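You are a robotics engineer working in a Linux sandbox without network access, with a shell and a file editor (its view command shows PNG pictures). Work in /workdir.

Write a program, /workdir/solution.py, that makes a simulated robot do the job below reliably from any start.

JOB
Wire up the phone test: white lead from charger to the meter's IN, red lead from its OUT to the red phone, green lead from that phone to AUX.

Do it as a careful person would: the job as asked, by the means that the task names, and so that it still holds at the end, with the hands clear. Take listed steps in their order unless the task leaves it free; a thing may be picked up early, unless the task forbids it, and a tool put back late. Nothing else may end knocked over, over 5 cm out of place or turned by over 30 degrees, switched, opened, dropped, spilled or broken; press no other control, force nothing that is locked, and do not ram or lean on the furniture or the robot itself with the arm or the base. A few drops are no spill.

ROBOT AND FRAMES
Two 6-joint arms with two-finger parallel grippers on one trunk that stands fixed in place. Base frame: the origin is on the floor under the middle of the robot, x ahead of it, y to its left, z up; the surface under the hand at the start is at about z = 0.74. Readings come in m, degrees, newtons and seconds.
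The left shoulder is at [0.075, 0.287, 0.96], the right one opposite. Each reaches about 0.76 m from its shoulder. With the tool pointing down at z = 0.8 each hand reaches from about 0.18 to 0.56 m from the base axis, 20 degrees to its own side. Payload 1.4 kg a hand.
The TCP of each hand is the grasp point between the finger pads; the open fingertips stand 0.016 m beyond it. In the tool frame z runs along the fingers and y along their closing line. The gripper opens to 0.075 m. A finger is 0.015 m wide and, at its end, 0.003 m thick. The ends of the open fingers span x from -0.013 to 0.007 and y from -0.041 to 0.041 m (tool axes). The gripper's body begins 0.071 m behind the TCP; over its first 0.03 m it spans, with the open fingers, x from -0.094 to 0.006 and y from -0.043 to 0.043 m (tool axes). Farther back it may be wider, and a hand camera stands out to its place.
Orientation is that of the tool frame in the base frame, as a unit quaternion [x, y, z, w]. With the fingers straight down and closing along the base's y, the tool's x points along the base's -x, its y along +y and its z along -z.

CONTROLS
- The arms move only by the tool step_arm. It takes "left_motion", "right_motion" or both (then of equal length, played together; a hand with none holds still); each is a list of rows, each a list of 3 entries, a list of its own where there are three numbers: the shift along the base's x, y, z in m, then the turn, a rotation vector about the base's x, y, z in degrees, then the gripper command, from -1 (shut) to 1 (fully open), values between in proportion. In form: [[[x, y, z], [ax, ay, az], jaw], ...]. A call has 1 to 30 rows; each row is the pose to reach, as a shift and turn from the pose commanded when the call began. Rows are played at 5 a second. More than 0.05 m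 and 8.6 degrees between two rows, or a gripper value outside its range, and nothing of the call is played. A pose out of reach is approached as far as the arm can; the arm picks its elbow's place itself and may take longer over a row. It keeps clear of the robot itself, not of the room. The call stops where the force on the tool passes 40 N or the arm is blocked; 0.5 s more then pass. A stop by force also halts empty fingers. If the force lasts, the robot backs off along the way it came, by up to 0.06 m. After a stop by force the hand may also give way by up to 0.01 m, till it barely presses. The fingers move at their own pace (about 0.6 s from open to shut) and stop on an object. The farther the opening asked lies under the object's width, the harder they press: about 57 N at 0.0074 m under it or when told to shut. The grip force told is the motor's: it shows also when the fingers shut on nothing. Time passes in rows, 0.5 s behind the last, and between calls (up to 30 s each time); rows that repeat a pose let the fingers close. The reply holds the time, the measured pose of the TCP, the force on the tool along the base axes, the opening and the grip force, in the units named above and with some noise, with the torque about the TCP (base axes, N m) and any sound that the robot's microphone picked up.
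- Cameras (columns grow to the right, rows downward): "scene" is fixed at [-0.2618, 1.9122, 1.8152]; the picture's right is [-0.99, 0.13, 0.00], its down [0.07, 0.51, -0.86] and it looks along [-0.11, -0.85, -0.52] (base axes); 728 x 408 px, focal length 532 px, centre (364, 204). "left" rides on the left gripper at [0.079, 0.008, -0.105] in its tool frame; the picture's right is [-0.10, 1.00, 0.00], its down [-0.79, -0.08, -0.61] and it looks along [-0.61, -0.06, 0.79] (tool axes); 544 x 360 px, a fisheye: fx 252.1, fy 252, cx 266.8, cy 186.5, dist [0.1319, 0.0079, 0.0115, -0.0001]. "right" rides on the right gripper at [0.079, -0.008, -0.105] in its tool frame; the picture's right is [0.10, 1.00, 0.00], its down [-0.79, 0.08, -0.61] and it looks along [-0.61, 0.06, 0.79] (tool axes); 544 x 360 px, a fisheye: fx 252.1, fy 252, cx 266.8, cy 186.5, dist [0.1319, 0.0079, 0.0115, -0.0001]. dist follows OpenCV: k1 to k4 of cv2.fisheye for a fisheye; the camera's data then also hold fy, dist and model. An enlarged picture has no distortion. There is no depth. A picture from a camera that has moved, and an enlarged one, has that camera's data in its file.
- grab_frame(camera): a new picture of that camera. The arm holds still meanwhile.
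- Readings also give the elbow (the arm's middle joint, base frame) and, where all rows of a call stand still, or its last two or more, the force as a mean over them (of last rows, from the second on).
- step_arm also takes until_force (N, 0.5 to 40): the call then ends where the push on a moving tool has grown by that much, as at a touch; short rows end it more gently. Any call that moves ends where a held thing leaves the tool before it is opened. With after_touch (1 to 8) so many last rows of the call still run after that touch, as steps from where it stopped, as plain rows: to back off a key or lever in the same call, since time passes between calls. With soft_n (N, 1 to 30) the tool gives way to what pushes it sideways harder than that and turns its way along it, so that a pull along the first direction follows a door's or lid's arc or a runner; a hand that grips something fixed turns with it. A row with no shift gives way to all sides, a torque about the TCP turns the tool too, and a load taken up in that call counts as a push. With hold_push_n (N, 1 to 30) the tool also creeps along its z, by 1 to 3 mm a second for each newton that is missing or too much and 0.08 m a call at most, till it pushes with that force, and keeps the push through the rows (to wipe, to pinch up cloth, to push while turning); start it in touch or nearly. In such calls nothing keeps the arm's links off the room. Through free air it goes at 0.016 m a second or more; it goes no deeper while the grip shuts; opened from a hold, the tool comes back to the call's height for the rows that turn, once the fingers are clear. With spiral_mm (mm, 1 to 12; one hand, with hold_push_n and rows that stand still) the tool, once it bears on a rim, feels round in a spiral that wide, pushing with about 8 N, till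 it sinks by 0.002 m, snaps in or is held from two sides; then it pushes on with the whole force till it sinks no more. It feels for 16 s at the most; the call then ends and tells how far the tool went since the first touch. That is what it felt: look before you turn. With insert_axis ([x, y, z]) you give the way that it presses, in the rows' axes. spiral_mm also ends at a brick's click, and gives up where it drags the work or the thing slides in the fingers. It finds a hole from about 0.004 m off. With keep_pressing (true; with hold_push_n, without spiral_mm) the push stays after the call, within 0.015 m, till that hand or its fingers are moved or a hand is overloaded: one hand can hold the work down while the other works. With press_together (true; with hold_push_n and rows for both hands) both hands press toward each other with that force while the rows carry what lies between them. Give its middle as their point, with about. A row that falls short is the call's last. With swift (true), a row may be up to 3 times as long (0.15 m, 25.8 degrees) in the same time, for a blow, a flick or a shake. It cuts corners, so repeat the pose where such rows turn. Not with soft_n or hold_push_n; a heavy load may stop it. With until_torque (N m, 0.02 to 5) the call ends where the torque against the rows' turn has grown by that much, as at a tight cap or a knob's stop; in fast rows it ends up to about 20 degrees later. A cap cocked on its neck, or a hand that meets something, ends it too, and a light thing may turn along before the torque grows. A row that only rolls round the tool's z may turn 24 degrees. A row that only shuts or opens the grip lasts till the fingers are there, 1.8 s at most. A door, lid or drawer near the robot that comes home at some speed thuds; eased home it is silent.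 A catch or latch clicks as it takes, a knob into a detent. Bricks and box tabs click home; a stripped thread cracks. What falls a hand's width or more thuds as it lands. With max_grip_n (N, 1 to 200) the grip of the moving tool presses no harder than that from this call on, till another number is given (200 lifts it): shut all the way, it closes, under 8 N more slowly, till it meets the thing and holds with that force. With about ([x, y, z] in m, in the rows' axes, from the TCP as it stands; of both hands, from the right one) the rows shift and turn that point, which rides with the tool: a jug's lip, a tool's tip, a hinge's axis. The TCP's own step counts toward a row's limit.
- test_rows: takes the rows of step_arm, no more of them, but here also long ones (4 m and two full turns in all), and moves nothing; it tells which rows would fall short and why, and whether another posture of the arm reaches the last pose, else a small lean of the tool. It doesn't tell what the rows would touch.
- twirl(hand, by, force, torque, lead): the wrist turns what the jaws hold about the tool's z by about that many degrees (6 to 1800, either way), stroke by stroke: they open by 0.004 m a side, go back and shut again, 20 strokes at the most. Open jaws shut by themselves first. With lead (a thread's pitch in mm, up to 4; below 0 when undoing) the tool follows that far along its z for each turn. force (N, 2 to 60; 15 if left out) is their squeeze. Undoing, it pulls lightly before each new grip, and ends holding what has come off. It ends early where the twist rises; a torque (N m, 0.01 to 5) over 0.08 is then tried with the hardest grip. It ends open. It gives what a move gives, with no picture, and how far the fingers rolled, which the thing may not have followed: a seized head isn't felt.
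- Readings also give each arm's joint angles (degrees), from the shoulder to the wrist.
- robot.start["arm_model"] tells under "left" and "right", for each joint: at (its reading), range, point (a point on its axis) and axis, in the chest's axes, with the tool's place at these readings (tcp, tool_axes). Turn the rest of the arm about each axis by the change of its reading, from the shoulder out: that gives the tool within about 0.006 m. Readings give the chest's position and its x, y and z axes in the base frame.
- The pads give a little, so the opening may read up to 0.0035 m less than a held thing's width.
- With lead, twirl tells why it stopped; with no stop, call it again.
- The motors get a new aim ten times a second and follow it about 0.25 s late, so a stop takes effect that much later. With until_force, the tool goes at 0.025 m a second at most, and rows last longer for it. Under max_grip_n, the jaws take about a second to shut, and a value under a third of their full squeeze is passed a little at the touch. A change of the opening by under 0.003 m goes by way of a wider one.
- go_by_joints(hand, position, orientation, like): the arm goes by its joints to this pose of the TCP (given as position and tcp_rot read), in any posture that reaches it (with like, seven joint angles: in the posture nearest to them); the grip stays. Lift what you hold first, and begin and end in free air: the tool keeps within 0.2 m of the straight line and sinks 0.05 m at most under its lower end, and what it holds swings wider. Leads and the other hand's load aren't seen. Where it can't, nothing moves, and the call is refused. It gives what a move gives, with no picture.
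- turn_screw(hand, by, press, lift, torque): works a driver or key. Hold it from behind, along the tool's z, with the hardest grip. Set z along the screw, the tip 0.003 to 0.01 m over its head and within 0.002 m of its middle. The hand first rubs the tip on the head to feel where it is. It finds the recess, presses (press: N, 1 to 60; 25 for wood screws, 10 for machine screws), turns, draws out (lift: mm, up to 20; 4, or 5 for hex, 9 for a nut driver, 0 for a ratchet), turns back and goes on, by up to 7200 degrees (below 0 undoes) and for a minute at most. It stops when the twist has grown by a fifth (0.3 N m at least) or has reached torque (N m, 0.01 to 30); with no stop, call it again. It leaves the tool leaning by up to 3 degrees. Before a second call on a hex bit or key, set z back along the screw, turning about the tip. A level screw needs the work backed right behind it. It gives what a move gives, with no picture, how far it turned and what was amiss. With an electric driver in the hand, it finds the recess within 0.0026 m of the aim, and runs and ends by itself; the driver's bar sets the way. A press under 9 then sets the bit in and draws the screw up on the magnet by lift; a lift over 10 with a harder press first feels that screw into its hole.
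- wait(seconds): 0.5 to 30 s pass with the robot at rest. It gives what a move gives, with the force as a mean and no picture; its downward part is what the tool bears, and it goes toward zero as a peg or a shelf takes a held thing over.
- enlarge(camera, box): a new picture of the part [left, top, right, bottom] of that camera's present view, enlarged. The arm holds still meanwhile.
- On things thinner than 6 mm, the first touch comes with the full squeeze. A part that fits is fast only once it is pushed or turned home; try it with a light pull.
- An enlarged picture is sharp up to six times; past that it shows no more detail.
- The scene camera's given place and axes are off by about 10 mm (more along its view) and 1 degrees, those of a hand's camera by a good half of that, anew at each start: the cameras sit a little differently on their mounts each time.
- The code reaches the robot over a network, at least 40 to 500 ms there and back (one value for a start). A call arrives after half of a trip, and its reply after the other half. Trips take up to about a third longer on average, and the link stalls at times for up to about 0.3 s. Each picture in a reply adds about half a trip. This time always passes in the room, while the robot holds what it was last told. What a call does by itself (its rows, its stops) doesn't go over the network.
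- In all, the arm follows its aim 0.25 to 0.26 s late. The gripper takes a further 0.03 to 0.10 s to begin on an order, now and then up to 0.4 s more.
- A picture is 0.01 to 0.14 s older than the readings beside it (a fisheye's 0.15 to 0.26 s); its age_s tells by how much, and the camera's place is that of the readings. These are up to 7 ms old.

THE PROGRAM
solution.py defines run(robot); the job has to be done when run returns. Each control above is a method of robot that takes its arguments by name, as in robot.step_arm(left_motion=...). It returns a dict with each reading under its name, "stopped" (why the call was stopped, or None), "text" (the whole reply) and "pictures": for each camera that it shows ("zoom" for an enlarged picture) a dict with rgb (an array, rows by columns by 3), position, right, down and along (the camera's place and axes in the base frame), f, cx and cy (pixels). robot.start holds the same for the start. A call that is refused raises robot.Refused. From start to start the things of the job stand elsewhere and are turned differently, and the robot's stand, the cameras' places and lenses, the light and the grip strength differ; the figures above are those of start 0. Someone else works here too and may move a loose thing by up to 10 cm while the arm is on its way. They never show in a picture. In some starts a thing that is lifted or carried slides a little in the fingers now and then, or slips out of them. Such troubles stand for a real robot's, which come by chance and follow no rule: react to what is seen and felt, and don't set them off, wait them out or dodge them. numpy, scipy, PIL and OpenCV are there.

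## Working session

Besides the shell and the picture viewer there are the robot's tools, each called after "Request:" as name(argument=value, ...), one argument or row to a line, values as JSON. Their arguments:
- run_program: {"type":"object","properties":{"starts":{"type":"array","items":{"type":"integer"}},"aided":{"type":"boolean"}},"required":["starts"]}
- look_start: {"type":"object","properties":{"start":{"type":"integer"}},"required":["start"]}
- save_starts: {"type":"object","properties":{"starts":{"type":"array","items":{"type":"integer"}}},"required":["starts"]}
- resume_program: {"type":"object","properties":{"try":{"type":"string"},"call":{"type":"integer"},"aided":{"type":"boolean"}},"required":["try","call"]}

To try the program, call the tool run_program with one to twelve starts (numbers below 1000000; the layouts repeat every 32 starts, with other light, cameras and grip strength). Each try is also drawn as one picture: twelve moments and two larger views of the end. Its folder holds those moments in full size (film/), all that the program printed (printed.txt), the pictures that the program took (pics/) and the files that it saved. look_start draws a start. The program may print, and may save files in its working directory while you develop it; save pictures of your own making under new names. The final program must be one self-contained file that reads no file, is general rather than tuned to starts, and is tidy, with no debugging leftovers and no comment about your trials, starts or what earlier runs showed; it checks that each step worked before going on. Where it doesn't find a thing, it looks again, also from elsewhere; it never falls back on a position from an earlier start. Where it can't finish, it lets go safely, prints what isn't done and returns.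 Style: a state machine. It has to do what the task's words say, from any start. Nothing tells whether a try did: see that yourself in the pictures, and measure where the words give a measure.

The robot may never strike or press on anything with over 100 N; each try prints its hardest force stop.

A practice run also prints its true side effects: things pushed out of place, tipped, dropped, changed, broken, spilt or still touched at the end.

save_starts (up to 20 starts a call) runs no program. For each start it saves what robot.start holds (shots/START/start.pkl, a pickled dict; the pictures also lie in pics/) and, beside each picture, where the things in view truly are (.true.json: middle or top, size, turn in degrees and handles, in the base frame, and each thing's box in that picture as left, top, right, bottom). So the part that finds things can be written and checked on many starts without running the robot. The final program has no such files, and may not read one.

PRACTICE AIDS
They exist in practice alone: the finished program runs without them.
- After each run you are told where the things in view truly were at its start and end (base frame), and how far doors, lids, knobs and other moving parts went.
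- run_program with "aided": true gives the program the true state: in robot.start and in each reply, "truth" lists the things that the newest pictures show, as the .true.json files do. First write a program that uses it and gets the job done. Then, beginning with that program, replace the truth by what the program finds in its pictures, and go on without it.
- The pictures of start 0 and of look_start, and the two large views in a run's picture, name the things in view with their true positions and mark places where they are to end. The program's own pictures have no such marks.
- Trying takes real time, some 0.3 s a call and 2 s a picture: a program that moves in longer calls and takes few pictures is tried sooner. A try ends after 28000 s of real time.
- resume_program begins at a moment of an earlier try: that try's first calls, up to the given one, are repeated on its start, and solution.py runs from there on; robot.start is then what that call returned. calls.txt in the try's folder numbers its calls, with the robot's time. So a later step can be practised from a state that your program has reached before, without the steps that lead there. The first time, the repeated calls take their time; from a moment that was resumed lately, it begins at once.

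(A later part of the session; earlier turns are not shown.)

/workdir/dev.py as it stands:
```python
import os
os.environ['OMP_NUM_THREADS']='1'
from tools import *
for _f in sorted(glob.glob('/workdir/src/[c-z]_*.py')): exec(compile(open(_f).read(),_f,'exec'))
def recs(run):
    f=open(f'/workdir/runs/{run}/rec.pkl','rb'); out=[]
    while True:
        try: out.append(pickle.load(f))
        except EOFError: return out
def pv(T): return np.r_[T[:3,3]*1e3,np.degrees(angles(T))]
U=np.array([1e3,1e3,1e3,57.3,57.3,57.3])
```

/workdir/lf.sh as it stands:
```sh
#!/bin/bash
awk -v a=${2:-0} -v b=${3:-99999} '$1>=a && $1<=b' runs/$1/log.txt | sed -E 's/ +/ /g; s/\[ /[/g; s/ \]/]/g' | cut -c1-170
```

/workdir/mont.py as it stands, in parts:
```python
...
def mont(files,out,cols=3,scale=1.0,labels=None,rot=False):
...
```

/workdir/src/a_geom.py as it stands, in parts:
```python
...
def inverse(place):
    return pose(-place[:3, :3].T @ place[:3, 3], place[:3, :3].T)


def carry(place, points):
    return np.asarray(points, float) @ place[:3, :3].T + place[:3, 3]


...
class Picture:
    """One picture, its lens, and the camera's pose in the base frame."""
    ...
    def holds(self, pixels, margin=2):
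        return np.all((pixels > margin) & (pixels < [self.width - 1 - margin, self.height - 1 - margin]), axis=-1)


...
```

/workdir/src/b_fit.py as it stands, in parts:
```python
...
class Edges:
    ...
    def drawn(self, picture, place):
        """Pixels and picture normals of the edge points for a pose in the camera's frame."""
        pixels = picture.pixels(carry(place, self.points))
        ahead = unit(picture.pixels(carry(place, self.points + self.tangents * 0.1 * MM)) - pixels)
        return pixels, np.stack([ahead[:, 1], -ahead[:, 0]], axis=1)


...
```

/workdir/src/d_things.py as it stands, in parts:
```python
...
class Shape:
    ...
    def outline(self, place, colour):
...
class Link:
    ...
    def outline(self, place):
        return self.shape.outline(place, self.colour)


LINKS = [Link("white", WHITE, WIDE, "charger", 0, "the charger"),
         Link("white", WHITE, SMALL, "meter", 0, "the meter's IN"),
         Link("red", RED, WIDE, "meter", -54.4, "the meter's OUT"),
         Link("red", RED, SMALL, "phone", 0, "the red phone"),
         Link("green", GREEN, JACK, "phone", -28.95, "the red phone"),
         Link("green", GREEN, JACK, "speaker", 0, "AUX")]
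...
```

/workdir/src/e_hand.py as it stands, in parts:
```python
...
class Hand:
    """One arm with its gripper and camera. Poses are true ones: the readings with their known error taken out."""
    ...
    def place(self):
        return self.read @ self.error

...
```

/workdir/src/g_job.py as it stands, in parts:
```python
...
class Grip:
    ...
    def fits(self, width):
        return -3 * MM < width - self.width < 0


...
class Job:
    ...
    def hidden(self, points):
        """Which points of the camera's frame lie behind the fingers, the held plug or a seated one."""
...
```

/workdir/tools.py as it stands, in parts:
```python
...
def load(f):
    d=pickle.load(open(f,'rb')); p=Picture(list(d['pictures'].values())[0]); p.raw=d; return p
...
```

View /workdir/view/a.png

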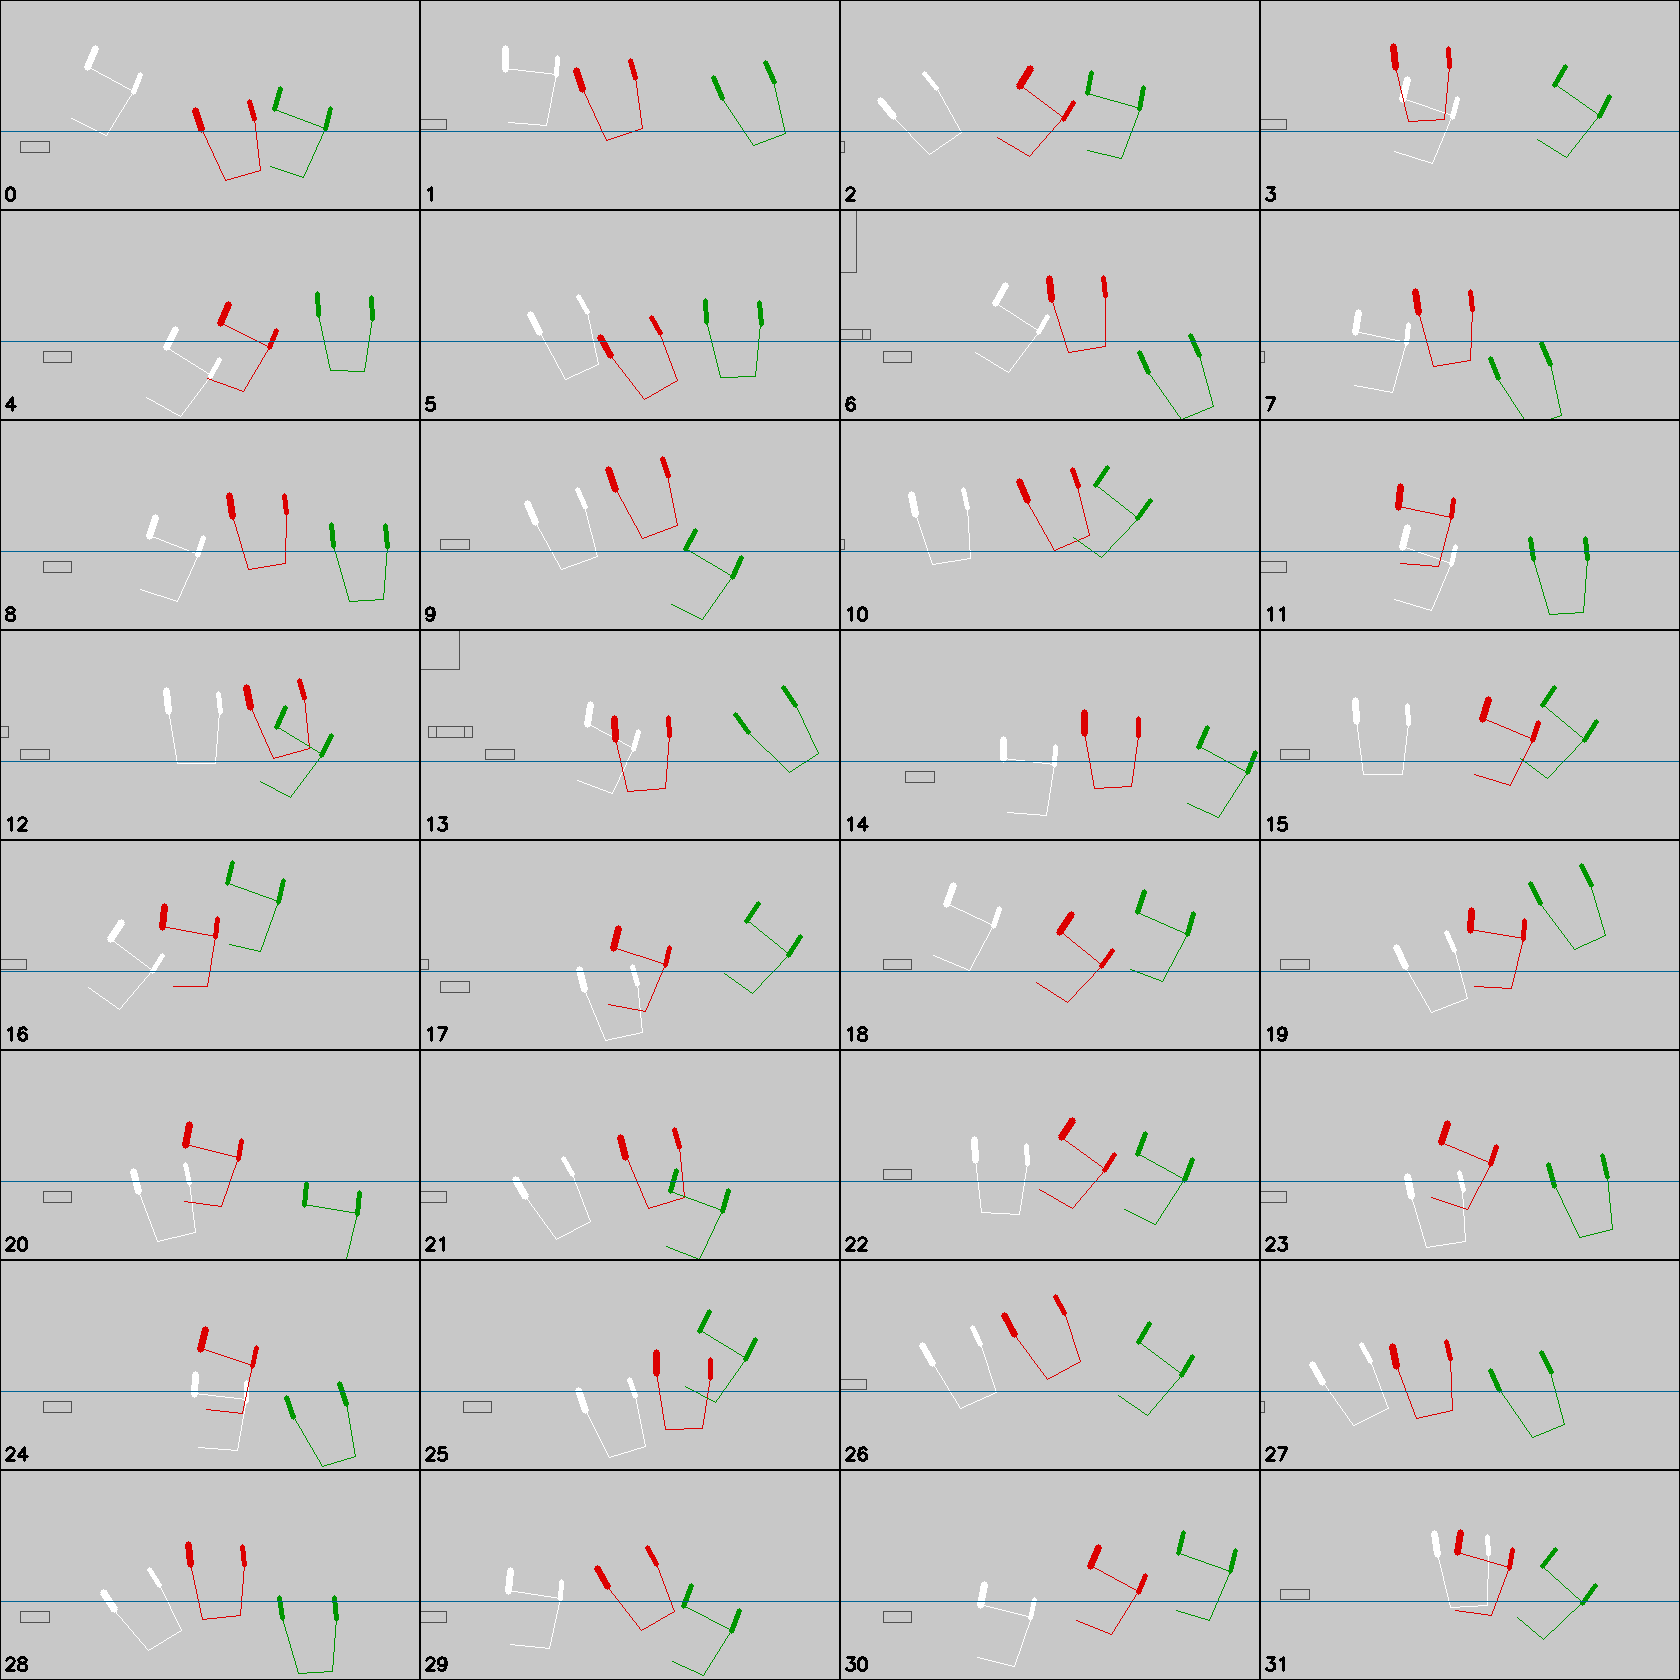

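View /workdir/runs/017_start6/film.png

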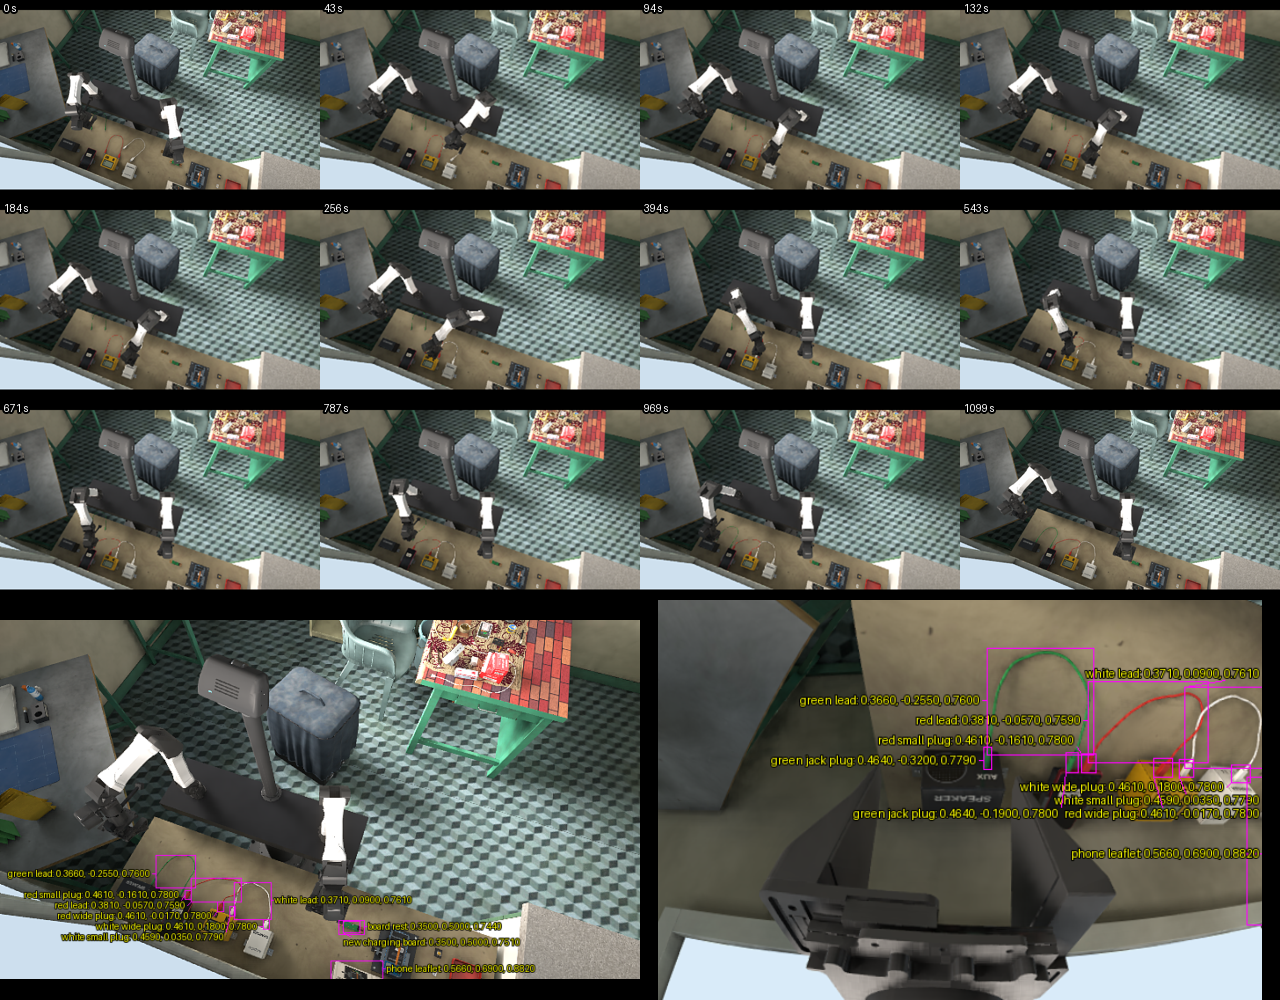

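```bash
cd /workdir && grep -nE 'LINK|touch|PUSHED|^[0-9]+ (MEASURE|ALIGN|PUSH|DESCEND|GRASP|APPROACH|SEEK|RELEASE|SURVEY|CHOOSE)$' runs/017_start6/log.txt | sed -E 's/ +/ /g' | cut -d: -f2 | cut -c1-110 | tr '\n' '|' | cut -c1-3500
```

```text
8 SURVEY|21 CHOOSE|21 LINK the white lead's wide plug in the charger|21 SEEK|25 APPROACH|29 DESCEND|35 GRASP|37 MEASURE|43 ALIGN|151 touch [ 1. 0.5 -0.9 -0.1 -0.1 0.1] [-6.6 1.2 7.4]|151 PUSH|160 PUSHED the white lead's wide plug in the charger 12 snap [ 8.3 -0.1 -0.1 -0.2 0.3 0.3] 9.1|160 RELEASE|163 CHOOSE|163 LINK the white lead's small plug in the meter's IN|163 SEEK|166 APPROACH|170 DESCEND|179 GRASP|181 MEASURE|183 ALIGN|269 touch [-0.7 -0. -0.3 -0. 0.2 -0.1] [-7.9 1.6 13.4]|269 PUSH|278 PUSHED the white lead's small plug in the meter's IN 12 snap [ 4.9 -0.2 -0.5 -0.3 0.3 -0. ] 6.5|278 RELEASE|281 CHOOSE|282 LINK the red lead's wide plug in the meter's OUT|282 SEEK|290 APPROACH|294 DESCEND|299 GRASP|302 SEEK|305 APPROACH|309 DESCEND|321 GRASP|324 SEEK|327 APPROACH|331 DESCEND|336 GRASP|342 SEEK|345 APPROACH|349 DESCEND|356 GRASP|358 MEASURE|360 ALIGN|429 touch [-1.4 0.2 0.1 0. 0.3 -0.1] [-3.1 -1.7 -0.9]|429 PUSH|439 PUSHED the red lead's wide plug in the meter's OUT 15 snap [ 8.7 0.5 0.7 0.2 0.3 -0.3] 9.1|439 RELEASE|442 CHOOSE|442 LINK the red lead's small plug in the red phone|442 SEEK|451 APPROACH|455 DESCEND|464 GRASP|466 MEASURE|472 SEEK|475 APPROACH|479 DESCEND|489 GRASP|491 MEASURE|493 ALIGN|556 touch [ 0.1 -0.5 -0.3 -0.2 0.5 0.1] [-4.2 -1. 0.6]|556 PUSH|565 PUSHED the red lead's small plug in the red phone 12 snap [ 6.5 0.2 0.2 0.1 0.5 -0.5] 6.5|565 RELEASE|568 CHOOSE|568 LINK the green lead's jack plug in the red phone|568 SEEK|571 APPROACH|575 DESCEND|585 GRASP|591 SEEK|594 APPROACH|598 DESCEND|605 GRASP|607 MEASURE|609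 ALIGN|729 touch [ 0.5 -0.6 -0.9 -0.2 -0.1 0. ] [-1.5 -0.6 3. ]|729 PUSH|739 PUSHED the green lead's jack plug in the red phone 15 snap [12.6 -0.3 -0.2 0.3 0.3 -0.4] 14.0|739 RELEASE|742 CHOOSE|742 LINK the green lead's jack plug in AUX|742 SEEK|745 APPROACH|749 DESCEND|758 GRASP|760 MEASURE|762 ALIGN|847 touch [ 1.2 0. -0.3 -0. -0.1 -0.1] [-6.8 -0.7 4. ]|847 PUSH|856 PUSHED the green lead's jack plug in AUX 12 snap [11.5 -0.2 0.8 0. 0.2 -0.2] 14.0|856 RELEASE|859 CHOOSE|
```

```bash
cd /workdir && for r in 017_start6 017_start16; do for n in $(grep -E ' touch' runs/$r/log.txt | cut -d' ' -f1 | head -5); do echo == $r $n; ./lf.sh $r $((n-11)) $((n+4)) | grep -E 'creep|press|at12' | sed -E 's/creep \[[^]]*\]//' | cut -c1-90; done; done | head -150
```

```text
== 017_start6 151
140  [-2.5 -0.2 2.6 -0. -0.1 -0.1] [-1.9 0.9 0.7]
141  [-2.2 0.4 2.6 0.1 -0.3 -0.1] [-1.3 1.8 0.7]
142  [-1.7 0.2 0.8 0.1 -0.3 -0.1] [-2.1 1. 1.]
143  [-0.3 0. 0.6 0.2 0.2 0.] [-4.4 1.6 2.]
144  [0.2 0.4 0.3 0.2 0.3 0.1] [-6.3 2.5 6.1]
145  [0.1 0.5 0.2 0.2 0.2 0.2] [-1.5 0.3 5.4]
146  [0.1 -0. 0.1 0.1 0.2 0.1] [-3.5 2.1 5.9]
147  [0.7 0.7 -0.2 0. 0.2 0.] [-3.8 0.5 7.6]
148  [1. 0.6 -0.1 0. 0.2 0.] [-5.5 -0.5 10.4]
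149  [0.9 0.4 -0.8 -0.1 -0.1 -0.1] [-4.5 0.5 9.1]
150  [0.8 0.2 -0.8 -0.1 -0.1 0.1] [-3.6 1. 8.5]
151  [1. 0.5 -0.9 -0.1 -0.1 0.1] [-6.6 1.2 7.4]
152 press 5 0.0 [4.2 0.1 0.1 0.1 -0.5 0.2] [-11. 2.4 6.3] 
153 press 9 3.19 [8.6 -0.1 0.7 0.2 -0.9 0.2] [-14.9 2.4 3.9] 
154 press 13 7.58 [12. -0.4 1.2 0.2 -0.6 0.3] [-23. 2.9 5.8] snap
155 at12 [7.9 -0. 0.7 -0. -0.1 0.6]
== 017_start6 269
258  [-1.7 -0.3 1.2 -0.1 -0.6 -0.2] [-0.4 -3.4 5.7]
259  [-1.6 -0.3 1.4 -0. -0.1 -0.2] [-4.7 1.9 3.3]
260  [-1.7 -0.5 1.2 -0.1 0.1 -0.] [-4.9 2.4 5.2]
261  [-1.7 -0.5 1.1 -0.1 0.1 0.1] [-5. 2.5 5.7]
262  [-1.8 -0.3 1.2 -0.1 0.1 0.1] [-1.1 -2. 6.]
263  [-1.8 -0.2 0.9 -0.1 0.1 -0.] [-1.2 -0.5 8.3]
264  [-1.4 0.1 0.3 0.1 0.2 0.] [-7.4 1.9 9.6]
265  [-1.1 0. 0.4 -0. 0.2 -0.1] [-5.1 0.1 9.3]
266  [-1. 0. 0.3 -0. 0.2 -0.1] [-6.2 0.3 9.8]
267  [-0.7 0.3 -0. 0.1 0.2 -0.1] [-7.8 1.4 11.8]
268  [-0.6 0.3 -0. 0.1 0.2 -0.1] [-7.4 0.9 10.7]
269  [-0.7 -0. -0.3 -0. 0.2 -0.1] [-7.9 1.6 13.4]
270 press 5 0.0 [1.7 -0.7 0.5 0.1 -0.1 -0.1] [-8. -0.1 9.1] 
271 press 9 2.37 [4.9 -0.6 0.6 0.2 -0.5 -0.2] [-15.1 2. 9.3] 
272 press 13 5.58 [8.8 -1.3 1.4 0.3 -0.8 -0.2] [-18.2 1.5 6.] snap
273 at12 [4.8 -0.1 0.8 -0. -0.1 0.1]
== 017_start6 429
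418  [-0.2 -1. 1. -0.1 0.2 0.1] [0.4 0.9 1.]
419  [-0.9 -0.8 -0.5 0.1 0.2 0.1] [0.8 1.7 -0.4]
420  [-1. 0.1 -0.5 0.2 0. 0.1] [-3.5 -2.3 1.2]
421  [-1.3 1.1 -0.4 0.4 0. 0.3] [-3.6 -2.5 0.3]
422  [-1.7 1.3 -0.2 0.3 0. 0.2] [2.2 2.3 0.5]
423  [-1.5 0.5 -0.2 0.2 0.4 -0.2] [-3. -2.6 -1.7]
424  [-1.7 0.5 0. 0.2 0.1 -0.3] [2.4 2.3 -0.6]
425  [-0.9 -0.5 0. 0.1 -0.1 -0.2] [-0.1 0.2 0.4]
426  [-0.5 -0.9 0. 0.1 -0.1 -0.2] [-0.2 -0.7 -1.9]
427  [-0.5 -1.1 -0.1 -0.1 -0.1 -0.1] [-0.2 0.3 -1.6]
428  [-0.6 -1.1 -0.1 -0.1 -0.1 -0.1] [0.2 0.1 -1.]
429  [-1.4 0.2 0.1 0. 0.3 -0.1] [-3.1 -1.7 -0.9]
430 press 5 0.0 [1.8 0.1 1.5 -0.2 -0.5 0.3] [-0.5 0.6 -4.2] 
431 press 9 3.0 [4.9 -0.7 1.9 -0.5 -0.3 0.4] [-10.6 -5.1 -5.4] 
432 press 13 6.17 [8.3 -1.6 2.6 -0.8 -0.3 0.1] [-15.5 -6.7 -4.6] 
433 at12 [3.7 0.5 0.8 -0.4 0.3 -0.1]
== 017_start6 556
545  [-1.5 0.2 0.3 -0.1 0. 0.1] [-2.1 -0.6 1.2]
546  [-1.3 -0. 0.1 -0.1 0.1 0.1] [-3.1 -1.3 1.]
547  [-1.1 -0.4 0. -0.2 0.1 -0.] [-2.8 -2.2 0.6]
548  [-0.3 -0.4 -0.6 -0.1 0.4 -0.] [-4.4 -1.2 1.7]
549  [-0.3 -0.5 -0.3 -0.2 0.4 -0.] [0.3 1.3 0.2]
550  [-0.6 0. -0.6 -0.1 0.4 -0.2] [-0.3 0.7 1.7]
551  [-0.1 0.1 -0.5 -0.1 -0.1 0.1] [1.5 0.3 2.]
552  [0.1 -0.4 -0.5 -0.2 -0.1 -0.] [-0.5 0.2 2.1]
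553  [0.3 -0.6 -0.5 -0.2 -0.1 -0.] [-4.7 -1.3 1.5]
554  [0.3 -0.6 -0.5 -0.2 -0.1 -0.] [-3.2 -0.4 0.4]
555  [0.3 -0.1 -0.3 -0.1 -0.1 0.1] [-3.1 -1.2 -0.3]
556  [0.1 -0.5 -0.3 -0.2 0.5 0.1] [-4.2 -1. 0.6]
557 press 5 0.0 [2.4 -0.6 0.5 -0.1 0. 0.1] [-6. -1.5 2.1] 
558 press 9 2.2 [5.7 -1.7 1.4 -0.1 -0.1 -0.4] [-14.4 -4. 1.1] 
559 press 13 5.46 [10.7 -2.4 2.4 -0.3 -0.4 -0.5] [-14.3 -2.8 -4.] snap
560 at12 [6. 0.2 0.3 0.1 0.4 -0.6]
== 017_start6 729
718  [0.1 -0.8 -0.1 -0.2 -0.2 0.] [0.2 0.2 2.1]
719  [0.6 -0.9 0.4 -0.1 -0.1 0.1] [-3.5 -0.7 1.]
720  [0.5 -0.4 0.1 -0. -0. 0.1] [-3.7 -2.1 2.2]
721  [0. -0.3 -0.9 -0. 0. -0.] [-3.9 -1.9 3.6]
722  [0.2 -0.8 -0.6 -0. 0.1 -0.] [-2.5 -1.8 0.7]
723  [0.3 -0.3 -0.4 -0. 0.1 -0.] [-3.3 -2.5 0.2]
724  [0.2 0.2 -0.8 0. 0.1 -0.2] [-4.9 -1.2 2.6]
725  [0.2 0.8 -0.7 0.2 0.3 -0.1] [-4.9 -1.9 2.8]
726  [0.2 0.5 -0.4 0.1 0.2 -0.1] [0.9 0.5 1.5]
727  [0.2 -0. -0.7 0.1 0.2 -0.1] [-2.2 0. 2.]
728  [0.5 -0.2 -1.1 -0. -0.1 -0.] [-1. -1.3 4.1]
729  [0.5 -0.6 -0.9 -0.2 -0.1 0.] [-1.5 -0.6 3.]
730 press 5 0.0 [3.4 -1. 1.7 -0.3 -0.6 -0.1] [-3.7 -1.4 -3.2] 
731 press 9 2.79 [8.7 -0.9 2.9 -0.4 -1.1 0.1] [-7.3 -2.6 -4.5] 
732 press 13 7.9 [14.9 -2.4 4. -0.5 -1.2 -0.4] [-14.3 -4. -4.3] 
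733 at12 [10.3 -0.2 1. -0.3 -0.3 -0.5]
== 017_start16 127
116  [-3.3 -0.1 0.4 -0.2 -0.1 0.] [0.4 -0.2 0.4]
117  [-2.5 0.2 0.8 -0.1 0. 0.] [-2.1 0.6 0.1]
119  [-1.9 -0.2 0.9 -0.1 -0. 0.1] [-2.6 0.4 0.5]
120  [-0.7 0. 0.2 -0.1 -0. 0.1] [-2.8 0.3 0.8]
121  [0.2 -0.2 0.6 -0.1 -0. 0.1] [-4.2 -0.1 2.6]
122  [0.4 -0.3 0.4 -0.1 -0. 0.1] [-5. 0.3 3.9]
123  [0.7 0.7 0.4 0. -0. 0.2] [-5.1 -1.6 3.6]
124  [0.6 0.6 0.1 0. 0.2 0.2] [-3.3 -0.4 5.]
125  [0.7 0.3 0. 0. 0.2 0.2] [-4.9 0.9 6.7]
126  [0.7 -0. -0.2 0. 0.2 0.2] [-5.9 1.1 8.3]
127  [1.6 0.7 -0.4 0.1 0.1 -0.] [-4.4 0.2 8.3]
128 press 5 0.0 [4.1 -0.1 1.1 -0.1 -0.4 -0.1] [-8.8 0.5 3.6] 
129 press 9 2.49 [7.6 0.5 1.5 0. -0.4 -0.2] [-16.8 0.5 4.1] 
130 press 13 6.0 [12.8 -0.2 2.5 -0. -1.1 -0.] [-18.7 0.8 0.5] snap
131 at12 [7.9 0.1 0.8 -0. -0.7 -0.2]
== 017_start16 257
246  [-3.7 0.7 1.1 0.1 -0. 0.] [-0.2 0.3 0.9]
247  [-3.7 0.7 1. 0.1 -0. 0.] [-0.3 0.1 1.3]
248  [-3.3 -0. 1.3 -0. -0. 0.] [-1.8 0.6 -1.2]
250  [-1. -1.1 2.9 -0.1 -0.3 -0.1] [-4.9 1.2 0.6]
251  [-1.5 -0.5 0.5 -0.1 0.3 0.] [-5.2 2.5 1.8]
252  [-0.5 -0.9 0.2 -0. 0.4 0.1] [-6.4 2. 4.5]
253  [-0.4 -0.5 0.2 0. -0. -0.] [0.5 -1. 4.9]
254  [-0.2 -0.4 0.1 0. -0. -0.] [-5.9 0.7 4.6]
255  [-0.3 -0. 0.1 0. -0. -0.] [-2.3 -0.3 3.6]
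256  [-0.3 -0.1 -0.2 0. 0.1 -0.] [-6. 1.3 5.3]
257  [-0.1 0.2 -0.3 0. 0.4 -0.1] [-9.6 1.3 6.7]
258 press 5 0.0 [1.9 0.1 1.2 0. 0.3 -0.] [-8.9 1.2 3.8] 
259 press 9 2.0 [5.5 0.5 1.8 0.1 -0.1 -0.1] [-14.9 2.4 3.4] 
260 press 13 5.5 [9.6 0.7 2.2 0.1 -0.4 0.2] [-22.4 3.4 4.5] snap
261 at12 [5.2 -0.4 1.1 -0.2 0.2 0.2]
== 017_start16 428
417  [-1.1 1.7 1.2 0.2 0. 0.1] [-1.2 -0.7 2.8]
418  [-0.9 0.8 -0.7 0. 0.2 0.] [-2.7 2.6 1.4]
419  [-1.2 -0.1 -0.4 -0.1 0.2 0.1] [-2. 1.6 1.6]
420  [-0.8 -0.4 -0.1 -0.1 0.1 0.1] [-5. 2.8 0.5]
421  [-1.2 -1.2 -0.2 -0.1 0.1 0.1] [-2.9 1.5 1.5]
422  [-1. -0.9 -0. -0. 0.1 0.2] [-1.1 0.3 0.3]
423  [-2.6 1.2 -2.2 -0. 0.4 0.2] [2.2 -2.1 0.4]
424  [-3. 1.3 -2. -0. 0.4 0.2] [4.1 -2.5 -2.]
425  [-3.4 0.8 -0.1 -0.1 0.1 0.1] [4.2 -2.6 -2.]
426  [-3.1 0.2 0.9 -0.1 0. 0.] [2.1 -1. -1.7]
427  [-0.7 -0.6 2.5 0.1 -0.2 -0.2] [-1.7 1.5 -1.2]
428  [-0.6 -0.2 2.2 -0. -0.2 -0.2] [-1.9 1.7 -0.1]
429 press 5 0.0 [1.9 -0.2 3.2 0.2 -0.7 -0.4] [-0.2 -1.4 -2.1] 
430 press 9 2.4 [3.8 0.1 3.6 0.4 -0.7 -0.3] [-11.9 3.3 -4.1] 
431 press 13 4.3 [8. -0.4 3.7 0.5 -1.1 -0.6] [-13.4 2.5 -5.9] 
432 at12 [3.8 -0.2 1.2 0.2 -0.3 -0.3]
== 017_start16 670
659  [-2.6 0.3 2.3 0. -0. 0.3] [-3.6 -1.4 0.5]
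660  [-3.3 0.1 1.6 0. -0. 0.2] [0.3 1.3 0.8]
661  [-1.2 0.2 0.7 -0.1 -0. 0.2] [-3.8 -1.7 1.8]
662  [-1.1 0.3 0.7 -0. -0. 0.1] [-3.7 -2. 1.4]
663  [-0.7 0.4 -0.4 -0. -0. 0.1] [-5.9 -2.7 1.3]
664  [-0.6 0.5 -0.4 -0. -0. 0.1] [-5.2 -2.5 2.1]
665  [-0.4 0.1 -0.2 0.1 0.1 0.] [-5.4 -1.6 0.6]
666  [0.1 0. -0.3 0.1 0.1 0.] [-5.8 -1.3 1.5]
667  [0.5 0.2 -0.5 0.2 0.2 -0.1] [-6.1 -2.5 1.6]
668  [0.5 0.2 -0.5 0.2 0.2 -0.1] [-5.6 -2.7 3.2]
669  [0.5 0.3 -0.5 0.2 0.2 -0.1] [-5.5 -2.7 3.5]
670  [0.5 0.4 -0.5 0.2 0.2 -0.1] [-6.3 -2.5 4.1]
671 press 5 0.0 [2.6 0.4 0.5 -0.1 -0. -0.] [-10.4 -3. 2.2] 
672 press 9 2.0 [5.8 -0.7 1.4 -0.1 -0.2 -0.] [-15. -3.8 2.] 
673 press 13 5.19 [10.8 -0.7 2.1 -0.2 -0.4 -0.1] [-18.1 -4.8 0.3] snap
```

```bash
cd /workdir && cat > ft.py <<'EOF'
from dev import *
import types
_ims=[];_labs=[];_on=[False]
def log(*a): pass
def dbg(name,p,outline,place,hidden=None):
    if not _on[0]: return
    im=np.ascontiguousarray(np.clip(p.rgb,0,255).astype(np.uint8)[:,:,::-1])
    e=outline(place); px,_=e.drawn(p,place); h=hidden(carry(place,e.points)) if hidden else np.zeros(len(px),bool)
    for (u,v),hh in zip(px,h):
        if p.holds(np.array([u,v])): cv2.circle(im,(int(round(u)),int(round(v))),0 if hh else 1,(255,0,255) if hh else (255,255,0),-1)
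    _ims.append(cv2.rotate(im,cv2.ROTATE_180)); _labs.append(_on[0])
class FakeHand:
    hides=Hand.hides
    def __init__(s,d):
        s.mount,s.place,s.width=d['mount'],d['place'],d['width']; s.camera=s.place@s.mount
        m=dict(d['meta']); m['rgb']=cv2.imread(d['png'])[:,:,::-1]; s.pic=Picture(m); s.pic.place=s.camera
    def look(s,*a): return s.pic
def cases(kind,runs=None):
    out=[]
    for f in sorted(glob.glob('runs/*/fits.pkl')):
        if runs and not any(r in f for r in runs): continue
        out+=[d for d in pickle.load(open(f,'rb')) if d['kind']==kind]
    return out
def call(fn,d,draw=False):
    h=FakeHand(d); _on[0]=draw and f"{d['run']} {d['n']}"
    a=[LINKS[x[1]] if isinstance(x,tuple) and x and x[0]=='link' else h.pic if x is None else x for x in d['args']]
    return fn(h,*a)
def show(cols=4,s=0.62): mont(_ims,'view/a.png',cols,s,_labs)
EOF
cat > t_held.py <<'EOF'
from ft import *
import sys
np.set_printoptions(precision=1,suppress=True,linewidth=200)
for i,d in enumerate(cases('fit_held_plug')):
    f=call(fit_held_plug,d,str(i) in sys.argv)
    print(i,d['run'],d['n'],d['args'][0][1],'old',round(d['out'][1],2),pv(inverse(d['args'][1])@d['out'][0]),'new',round(f.share,2),f.count,pv(inverse(d['args'][1])@f.place))
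if _ims: show()
EOF
sed -i 's/^if _ims: show()/import ft\nif ft._ims: show()/' t_held.py; time python t_held.py
```

```text
Traceback (most recent call last):
  File "/workdir/t_held.py", line 5, in <module>
    f=call(fit_held_plug,d,str(i) in sys.argv)
  File "/workdir/ft.py", line 27, in call
    return fn(h,*a)
  File "/workdir/src/f_see.py", line 172, in fit_held_plug
    dbg("held", picture, link.outline, fit.place, hidden)
    ^^^
NameError: name 'dbg' is not defined

real	0m1.836s
user	0m1.302s
sys	0m0.288s
```

```bash
cd /workdir && head -20 tools.py; cat mont.py; sed -i 's/^import types/import dev/' ft.py && cat >> ft.py <<'EOF'
dev.log=log; dev.dbg=dbg
import tools; tools.log=log; tools.dbg=dbg
EOF
time python t_held.py
```

```text
import pickle,glob,sys
exec(open('/workdir/src/a_geom.py').read())
from mont import mont
np.set_printoptions(precision=2,suppress=True,linewidth=200)
def load(f):
    d=pickle.load(open(f,'rb')); p=Picture(list(d['pictures'].values())[0]); p.raw=d; return p
def show(p): return np.ascontiguousarray(np.clip(p.rgb,0,255).astype(np.uint8)[:,:,::-1])
def rectify(p,T,u0,u1,v0,v1,res,plane='front'):
    u=np.arange(u0,u1,res);v=np.arange(v1,v0,-res);U,V=np.meshgrid(u,v)
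    P=np.stack([0*U,-U,V],-1) if plane=='front' else np.stack([V,-U,0*U+plane],-1)
    px=p.pixels(carry(T,P*MM)); return sample(p.rgb,px),p.holds(px)
def grid(im,u0,v1,res,step=10):
    im=np.clip(im,0,255).astype(np.uint8)[:,:,::-1].copy()
    for u in range(-200,200,step):
        x=int((u-u0)/res); cv2.line(im,(x,0),(x,8),(0,255,0),1); cv2.putText(im,str(u),(x,20),0,0.35,(0,255,0),1)
        y=int((v1-u)/res); cv2.line(im,(0,y),(8,y),(0,255,0),1); cv2.putText(im,str(u),(10,y+4),0,0.35,(0,255,0),1)
    return im
exec(open('/workdir/src/b_fit.py').read())
from scipy.optimize import least_squares
def draw(p,edges,T,im=None,col=(0,255,0),hidden=None):
import sys,cv2,numpy as np
def mont(files,out,cols=3,scale=1.0,labels=None,rot=False):
    ims=[]
    for i,f in enumerate(files):
        im=cv2.imread(f) if isinstance(f,str) else f.copy()
        if rot: im=cv2.rotate(im,cv2.ROTATE_180)
        if scale!=1: im=cv2.resize(im,None,fx=scale,fy=scale,interpolation=cv2.INTER_AREA if scale<1 else cv2.INTER_CUBIC)
        l=labels[i] if labels else (f.split('/')[-1] if isinstance(f,str) else str(i))
        cv2.putText(im,l,(4,14),0,0.5,(0,255,255),1)
        ims.append(im)
    h=max(i.shape[0] for i in ims);w=max(i.shape[1] for i in ims)
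    rows=(len(ims)+cols-1)//cols
    M=np.zeros((rows*h,cols*w,3),np.uint8)
    for i,im in enumerate(ims):
        M[i//cols*h:i//cols*h+im.shape[0],i%cols*w:i%cols*w+im.shape[1]]=im
    cv2.imwrite(out,M)
if __name__=='__main__':
    mont(sys.argv[4:],sys.argv[1],int(sys.argv[2]),float(sys.argv[3]))
0 017_start16 39 0 old 0.6 [ 0.6  0.4 -1.5  0.2 12.4 -0.1] new 0.6 30 [ 0.6  0.4 -1.5  0.2 12.4 -0.1]
1 017_start16 41 0 old 0.62 [ 0.7  0.4 -1.6  0.2 12.3 -0.1] new 0.62 31 [ 0.7  0.4 -1.6  0.2 12.3 -0.1]
2 017_start16 43 0 old 0.57 [ 0.7  0.5 -1.6  0.2 12.4 -0.1] new 0.57 29 [ 0.7  0.5 -1.6  0.2 12.4 -0.1]
3 017_start16 65 0 old 0.99 [ 1.1  0.3 -1.3  0.8  0.2  0.8] new 0.99 63 [ 1.1  0.3 -1.3  0.8  0.2  0.8]
4 017_start16 158 1 old 0.77 [ 1.  -0.1 -0.6 -0.  12.5 -0. ] new 0.77 24 [ 1.  -0.1 -0.6 -0.  12.5 -0. ]
5 017_start16 183 1 old 0.97 [ 0.6 -0.1 -0.6 -0.  -0.5  0.1] new 0.97 47 [ 0.6 -0.1 -0.6 -0.  -0.5  0.1]
6 017_start16 301 2 old 0.98 [ 1.1 -0.3 -1.2 -0.4  0.5 -0.1] new 0.98 62 [ 1.1 -0.3 -1.2 -0.4  0.5 -0.1]
7 017_start16 491 3 old 0.99 [-0.4 -0.1 -0.7 -0.   0.3 -0.3] new 0.99 44 [-0.4 -0.1 -0.7 -0.   0.3 -0.3]
8 017_start2 39 0 old 0.55 [-1.5 -0.4 -8.9 -0.2 16.6 -0.1] new 0.55 36 [-1.5 -0.4 -8.9 -0.2 16.6 -0.1]
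9 017_start2 41 0 old 0.66 [-0.2  0.1 -1.   0.1 12.3 -0. ] new 0.66 33 [-0.2  0.1 -1.   0.1 12.3 -0. ]
10 017_start2 43 0 old 0.49 [-1.8  0.3 -8.7  0.2 14.3  0.4] new 0.49 33 [-1.8  0.3 -8.7  0.2 14.3  0.4]
11 017_start2 66 0 old 0.37 [-0.6 -0.2 -8.4 -0.2 17.  -0.1] new 0.37 23 [-0.6 -0.2 -8.4 -0.2 17.  -0.1]
12 017_start2 68 0 old 0.95 [-0.4 -0.1 -0.7 -0.   0.2  0.2] new 0.95 56 [-0.4 -0.1 -0.7 -0.   0.2  0.2]
13 017_start3 100 0 old 0.94 [-0.1 -0.  -0.8  0.1  1.  -0.6] new 0.94 64 [-0.1 -0.  -0.8  0.1  1.  -0.6]
14 017_start6 39 0 old 0.64 [ 0.7  0.6 -1.5  0.3 13.1 -1.2] new 0.64 34 [ 0.7  0.6 -1.5  0.3 13.1 -1.2]
15 017_start6 41 0 old 0.68 [ 0.4  0.6 -1.4  0.3 13.  -1.2] new 0.68 36 [ 0.4  0.6 -1.4  0.3 13.  -1.2]
16 017_start6 43 0 old 0.79 [ 0.6  0.1 -0.8  0.3 -1.  -1.5] new 0.79 57 [ 0.6  0.1 -0.8  0.3 -1.  -1.5]
17 017_start6 183 1 old 0.83 [ 0.9  0.1  0.   0.3 -0.8  0.2] new 0.83 42 [ 0.9  0.1  0.   0.3 -0.8  0.2]
18 017_start6 360 2 old 1.0 [-0.8  0.2 -1.5  0.6  1.2  0.7] new 1.0 62 [-0.8  0.2 -1.5  0.6  1.2  0.7]
19 017_start6 468 3 old 0.79 [ 0.4  0.1 -1.4 -0.  12.3 -0. ] new 0.79 26 [ 0.4  0.1 -1.4 -0.  12.3 -0. ]
20 017_start6 493 3 old 0.99 [-1.1 -0.  -0.6  0.2  0.4  0.1] new 0.99 48 [-1.1 -0.  -0.6  0.2  0.4  0.1]
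21 017_start6 609 4 old 1.0 [-0.1 -0.1 -0.3  0.1  1.2 -0. ] new 1.0 23 [-0.1 -0.1 -0.3  0.1  1.2 -0. ]
22 017_start6 762 5 old 1.0 [-0.8 -0.2 -0.8 -0.3  0.7 -0. ] new 1.0 32 [-0.8 -0.2 -0.8 -0.3  0.7 -0. ]
real	0m5.851s
user	0m4.917s
sys	0m0.456s
```

```bash
cd /workdir && cat > t_ly.py <<'EOF'
from ft import *
import sys,ft
np.set_printoptions(precision=1,suppress=True,linewidth=200)
sel=[int(a) for a in sys.argv[1:] if a.isdigit()]
runs=[a for a in sys.argv[1:] if 'start' in a or a.endswith('_')]
for i,d in enumerate(cases('fit_lying_plug',runs)):
    if sel and i not in sel: continue
    f=call(fit_lying_plug,d,bool(sel))
    g=d['args'][2]
    print(i,d['run'][4:],d['n'],'L%d'%d['args'][1][1],'r%d'%(d['args'][3]*1e3),'old %.2f %d z%.1f'%(d['out'][1],d['out'][2],(d['out'][0][2,3]-g[2,3])*1e3),'new %.2f %d'%(f.share,f.count),pv(inverse(g)@f.place)[:4])
if ft._ims: show()
EOF
time python t_ly.py | awk '{print $1,$2,$3,$4,$5,$11,$12,$13,$14,$15,$16,$17}' | column -c 220
```

```text
bash: column: command not found
Traceback (most recent call last):
  File "/workdir/t_ly.py", line 10, in <module>
    print(i,d['run'][4:],d['n'],'L%d'%d['args'][1][1],'r%d'%(d['args'][3]*1e3),'old %.2f %d z%.1f'%(d['out'][1],d['out'][2],(d['out'][0][2,3]-g[2,3])*1e3),'new %.2f %d'%(f.share,f.count),pv(inverse(g)@f.place)[:4])
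    ~~~~~^^^^^^^^^^^^^^^^^^^^^^^^^^^^^^^^^^^^^^^^^^^^^^^^^^^^^^^^^^^^^^^^^^^^^^^^^^^^^^^^^^^^^^^^^^^^^^^^^^^^^^^^^^^^^^^^^^^^^^^^^^^^^^^^^^^^^^^^^^^^^^^^^^^^^^^^^^^^^^^^^^^^^^^^^^^^^^^^^^^^^^^^^^^^^^^^^^^^^^^^^^^^^
BrokenPipeError: [Errno 32] Broken pipe

real	1m9.774s
user	0m54.937s
sys	0m1.186s
```

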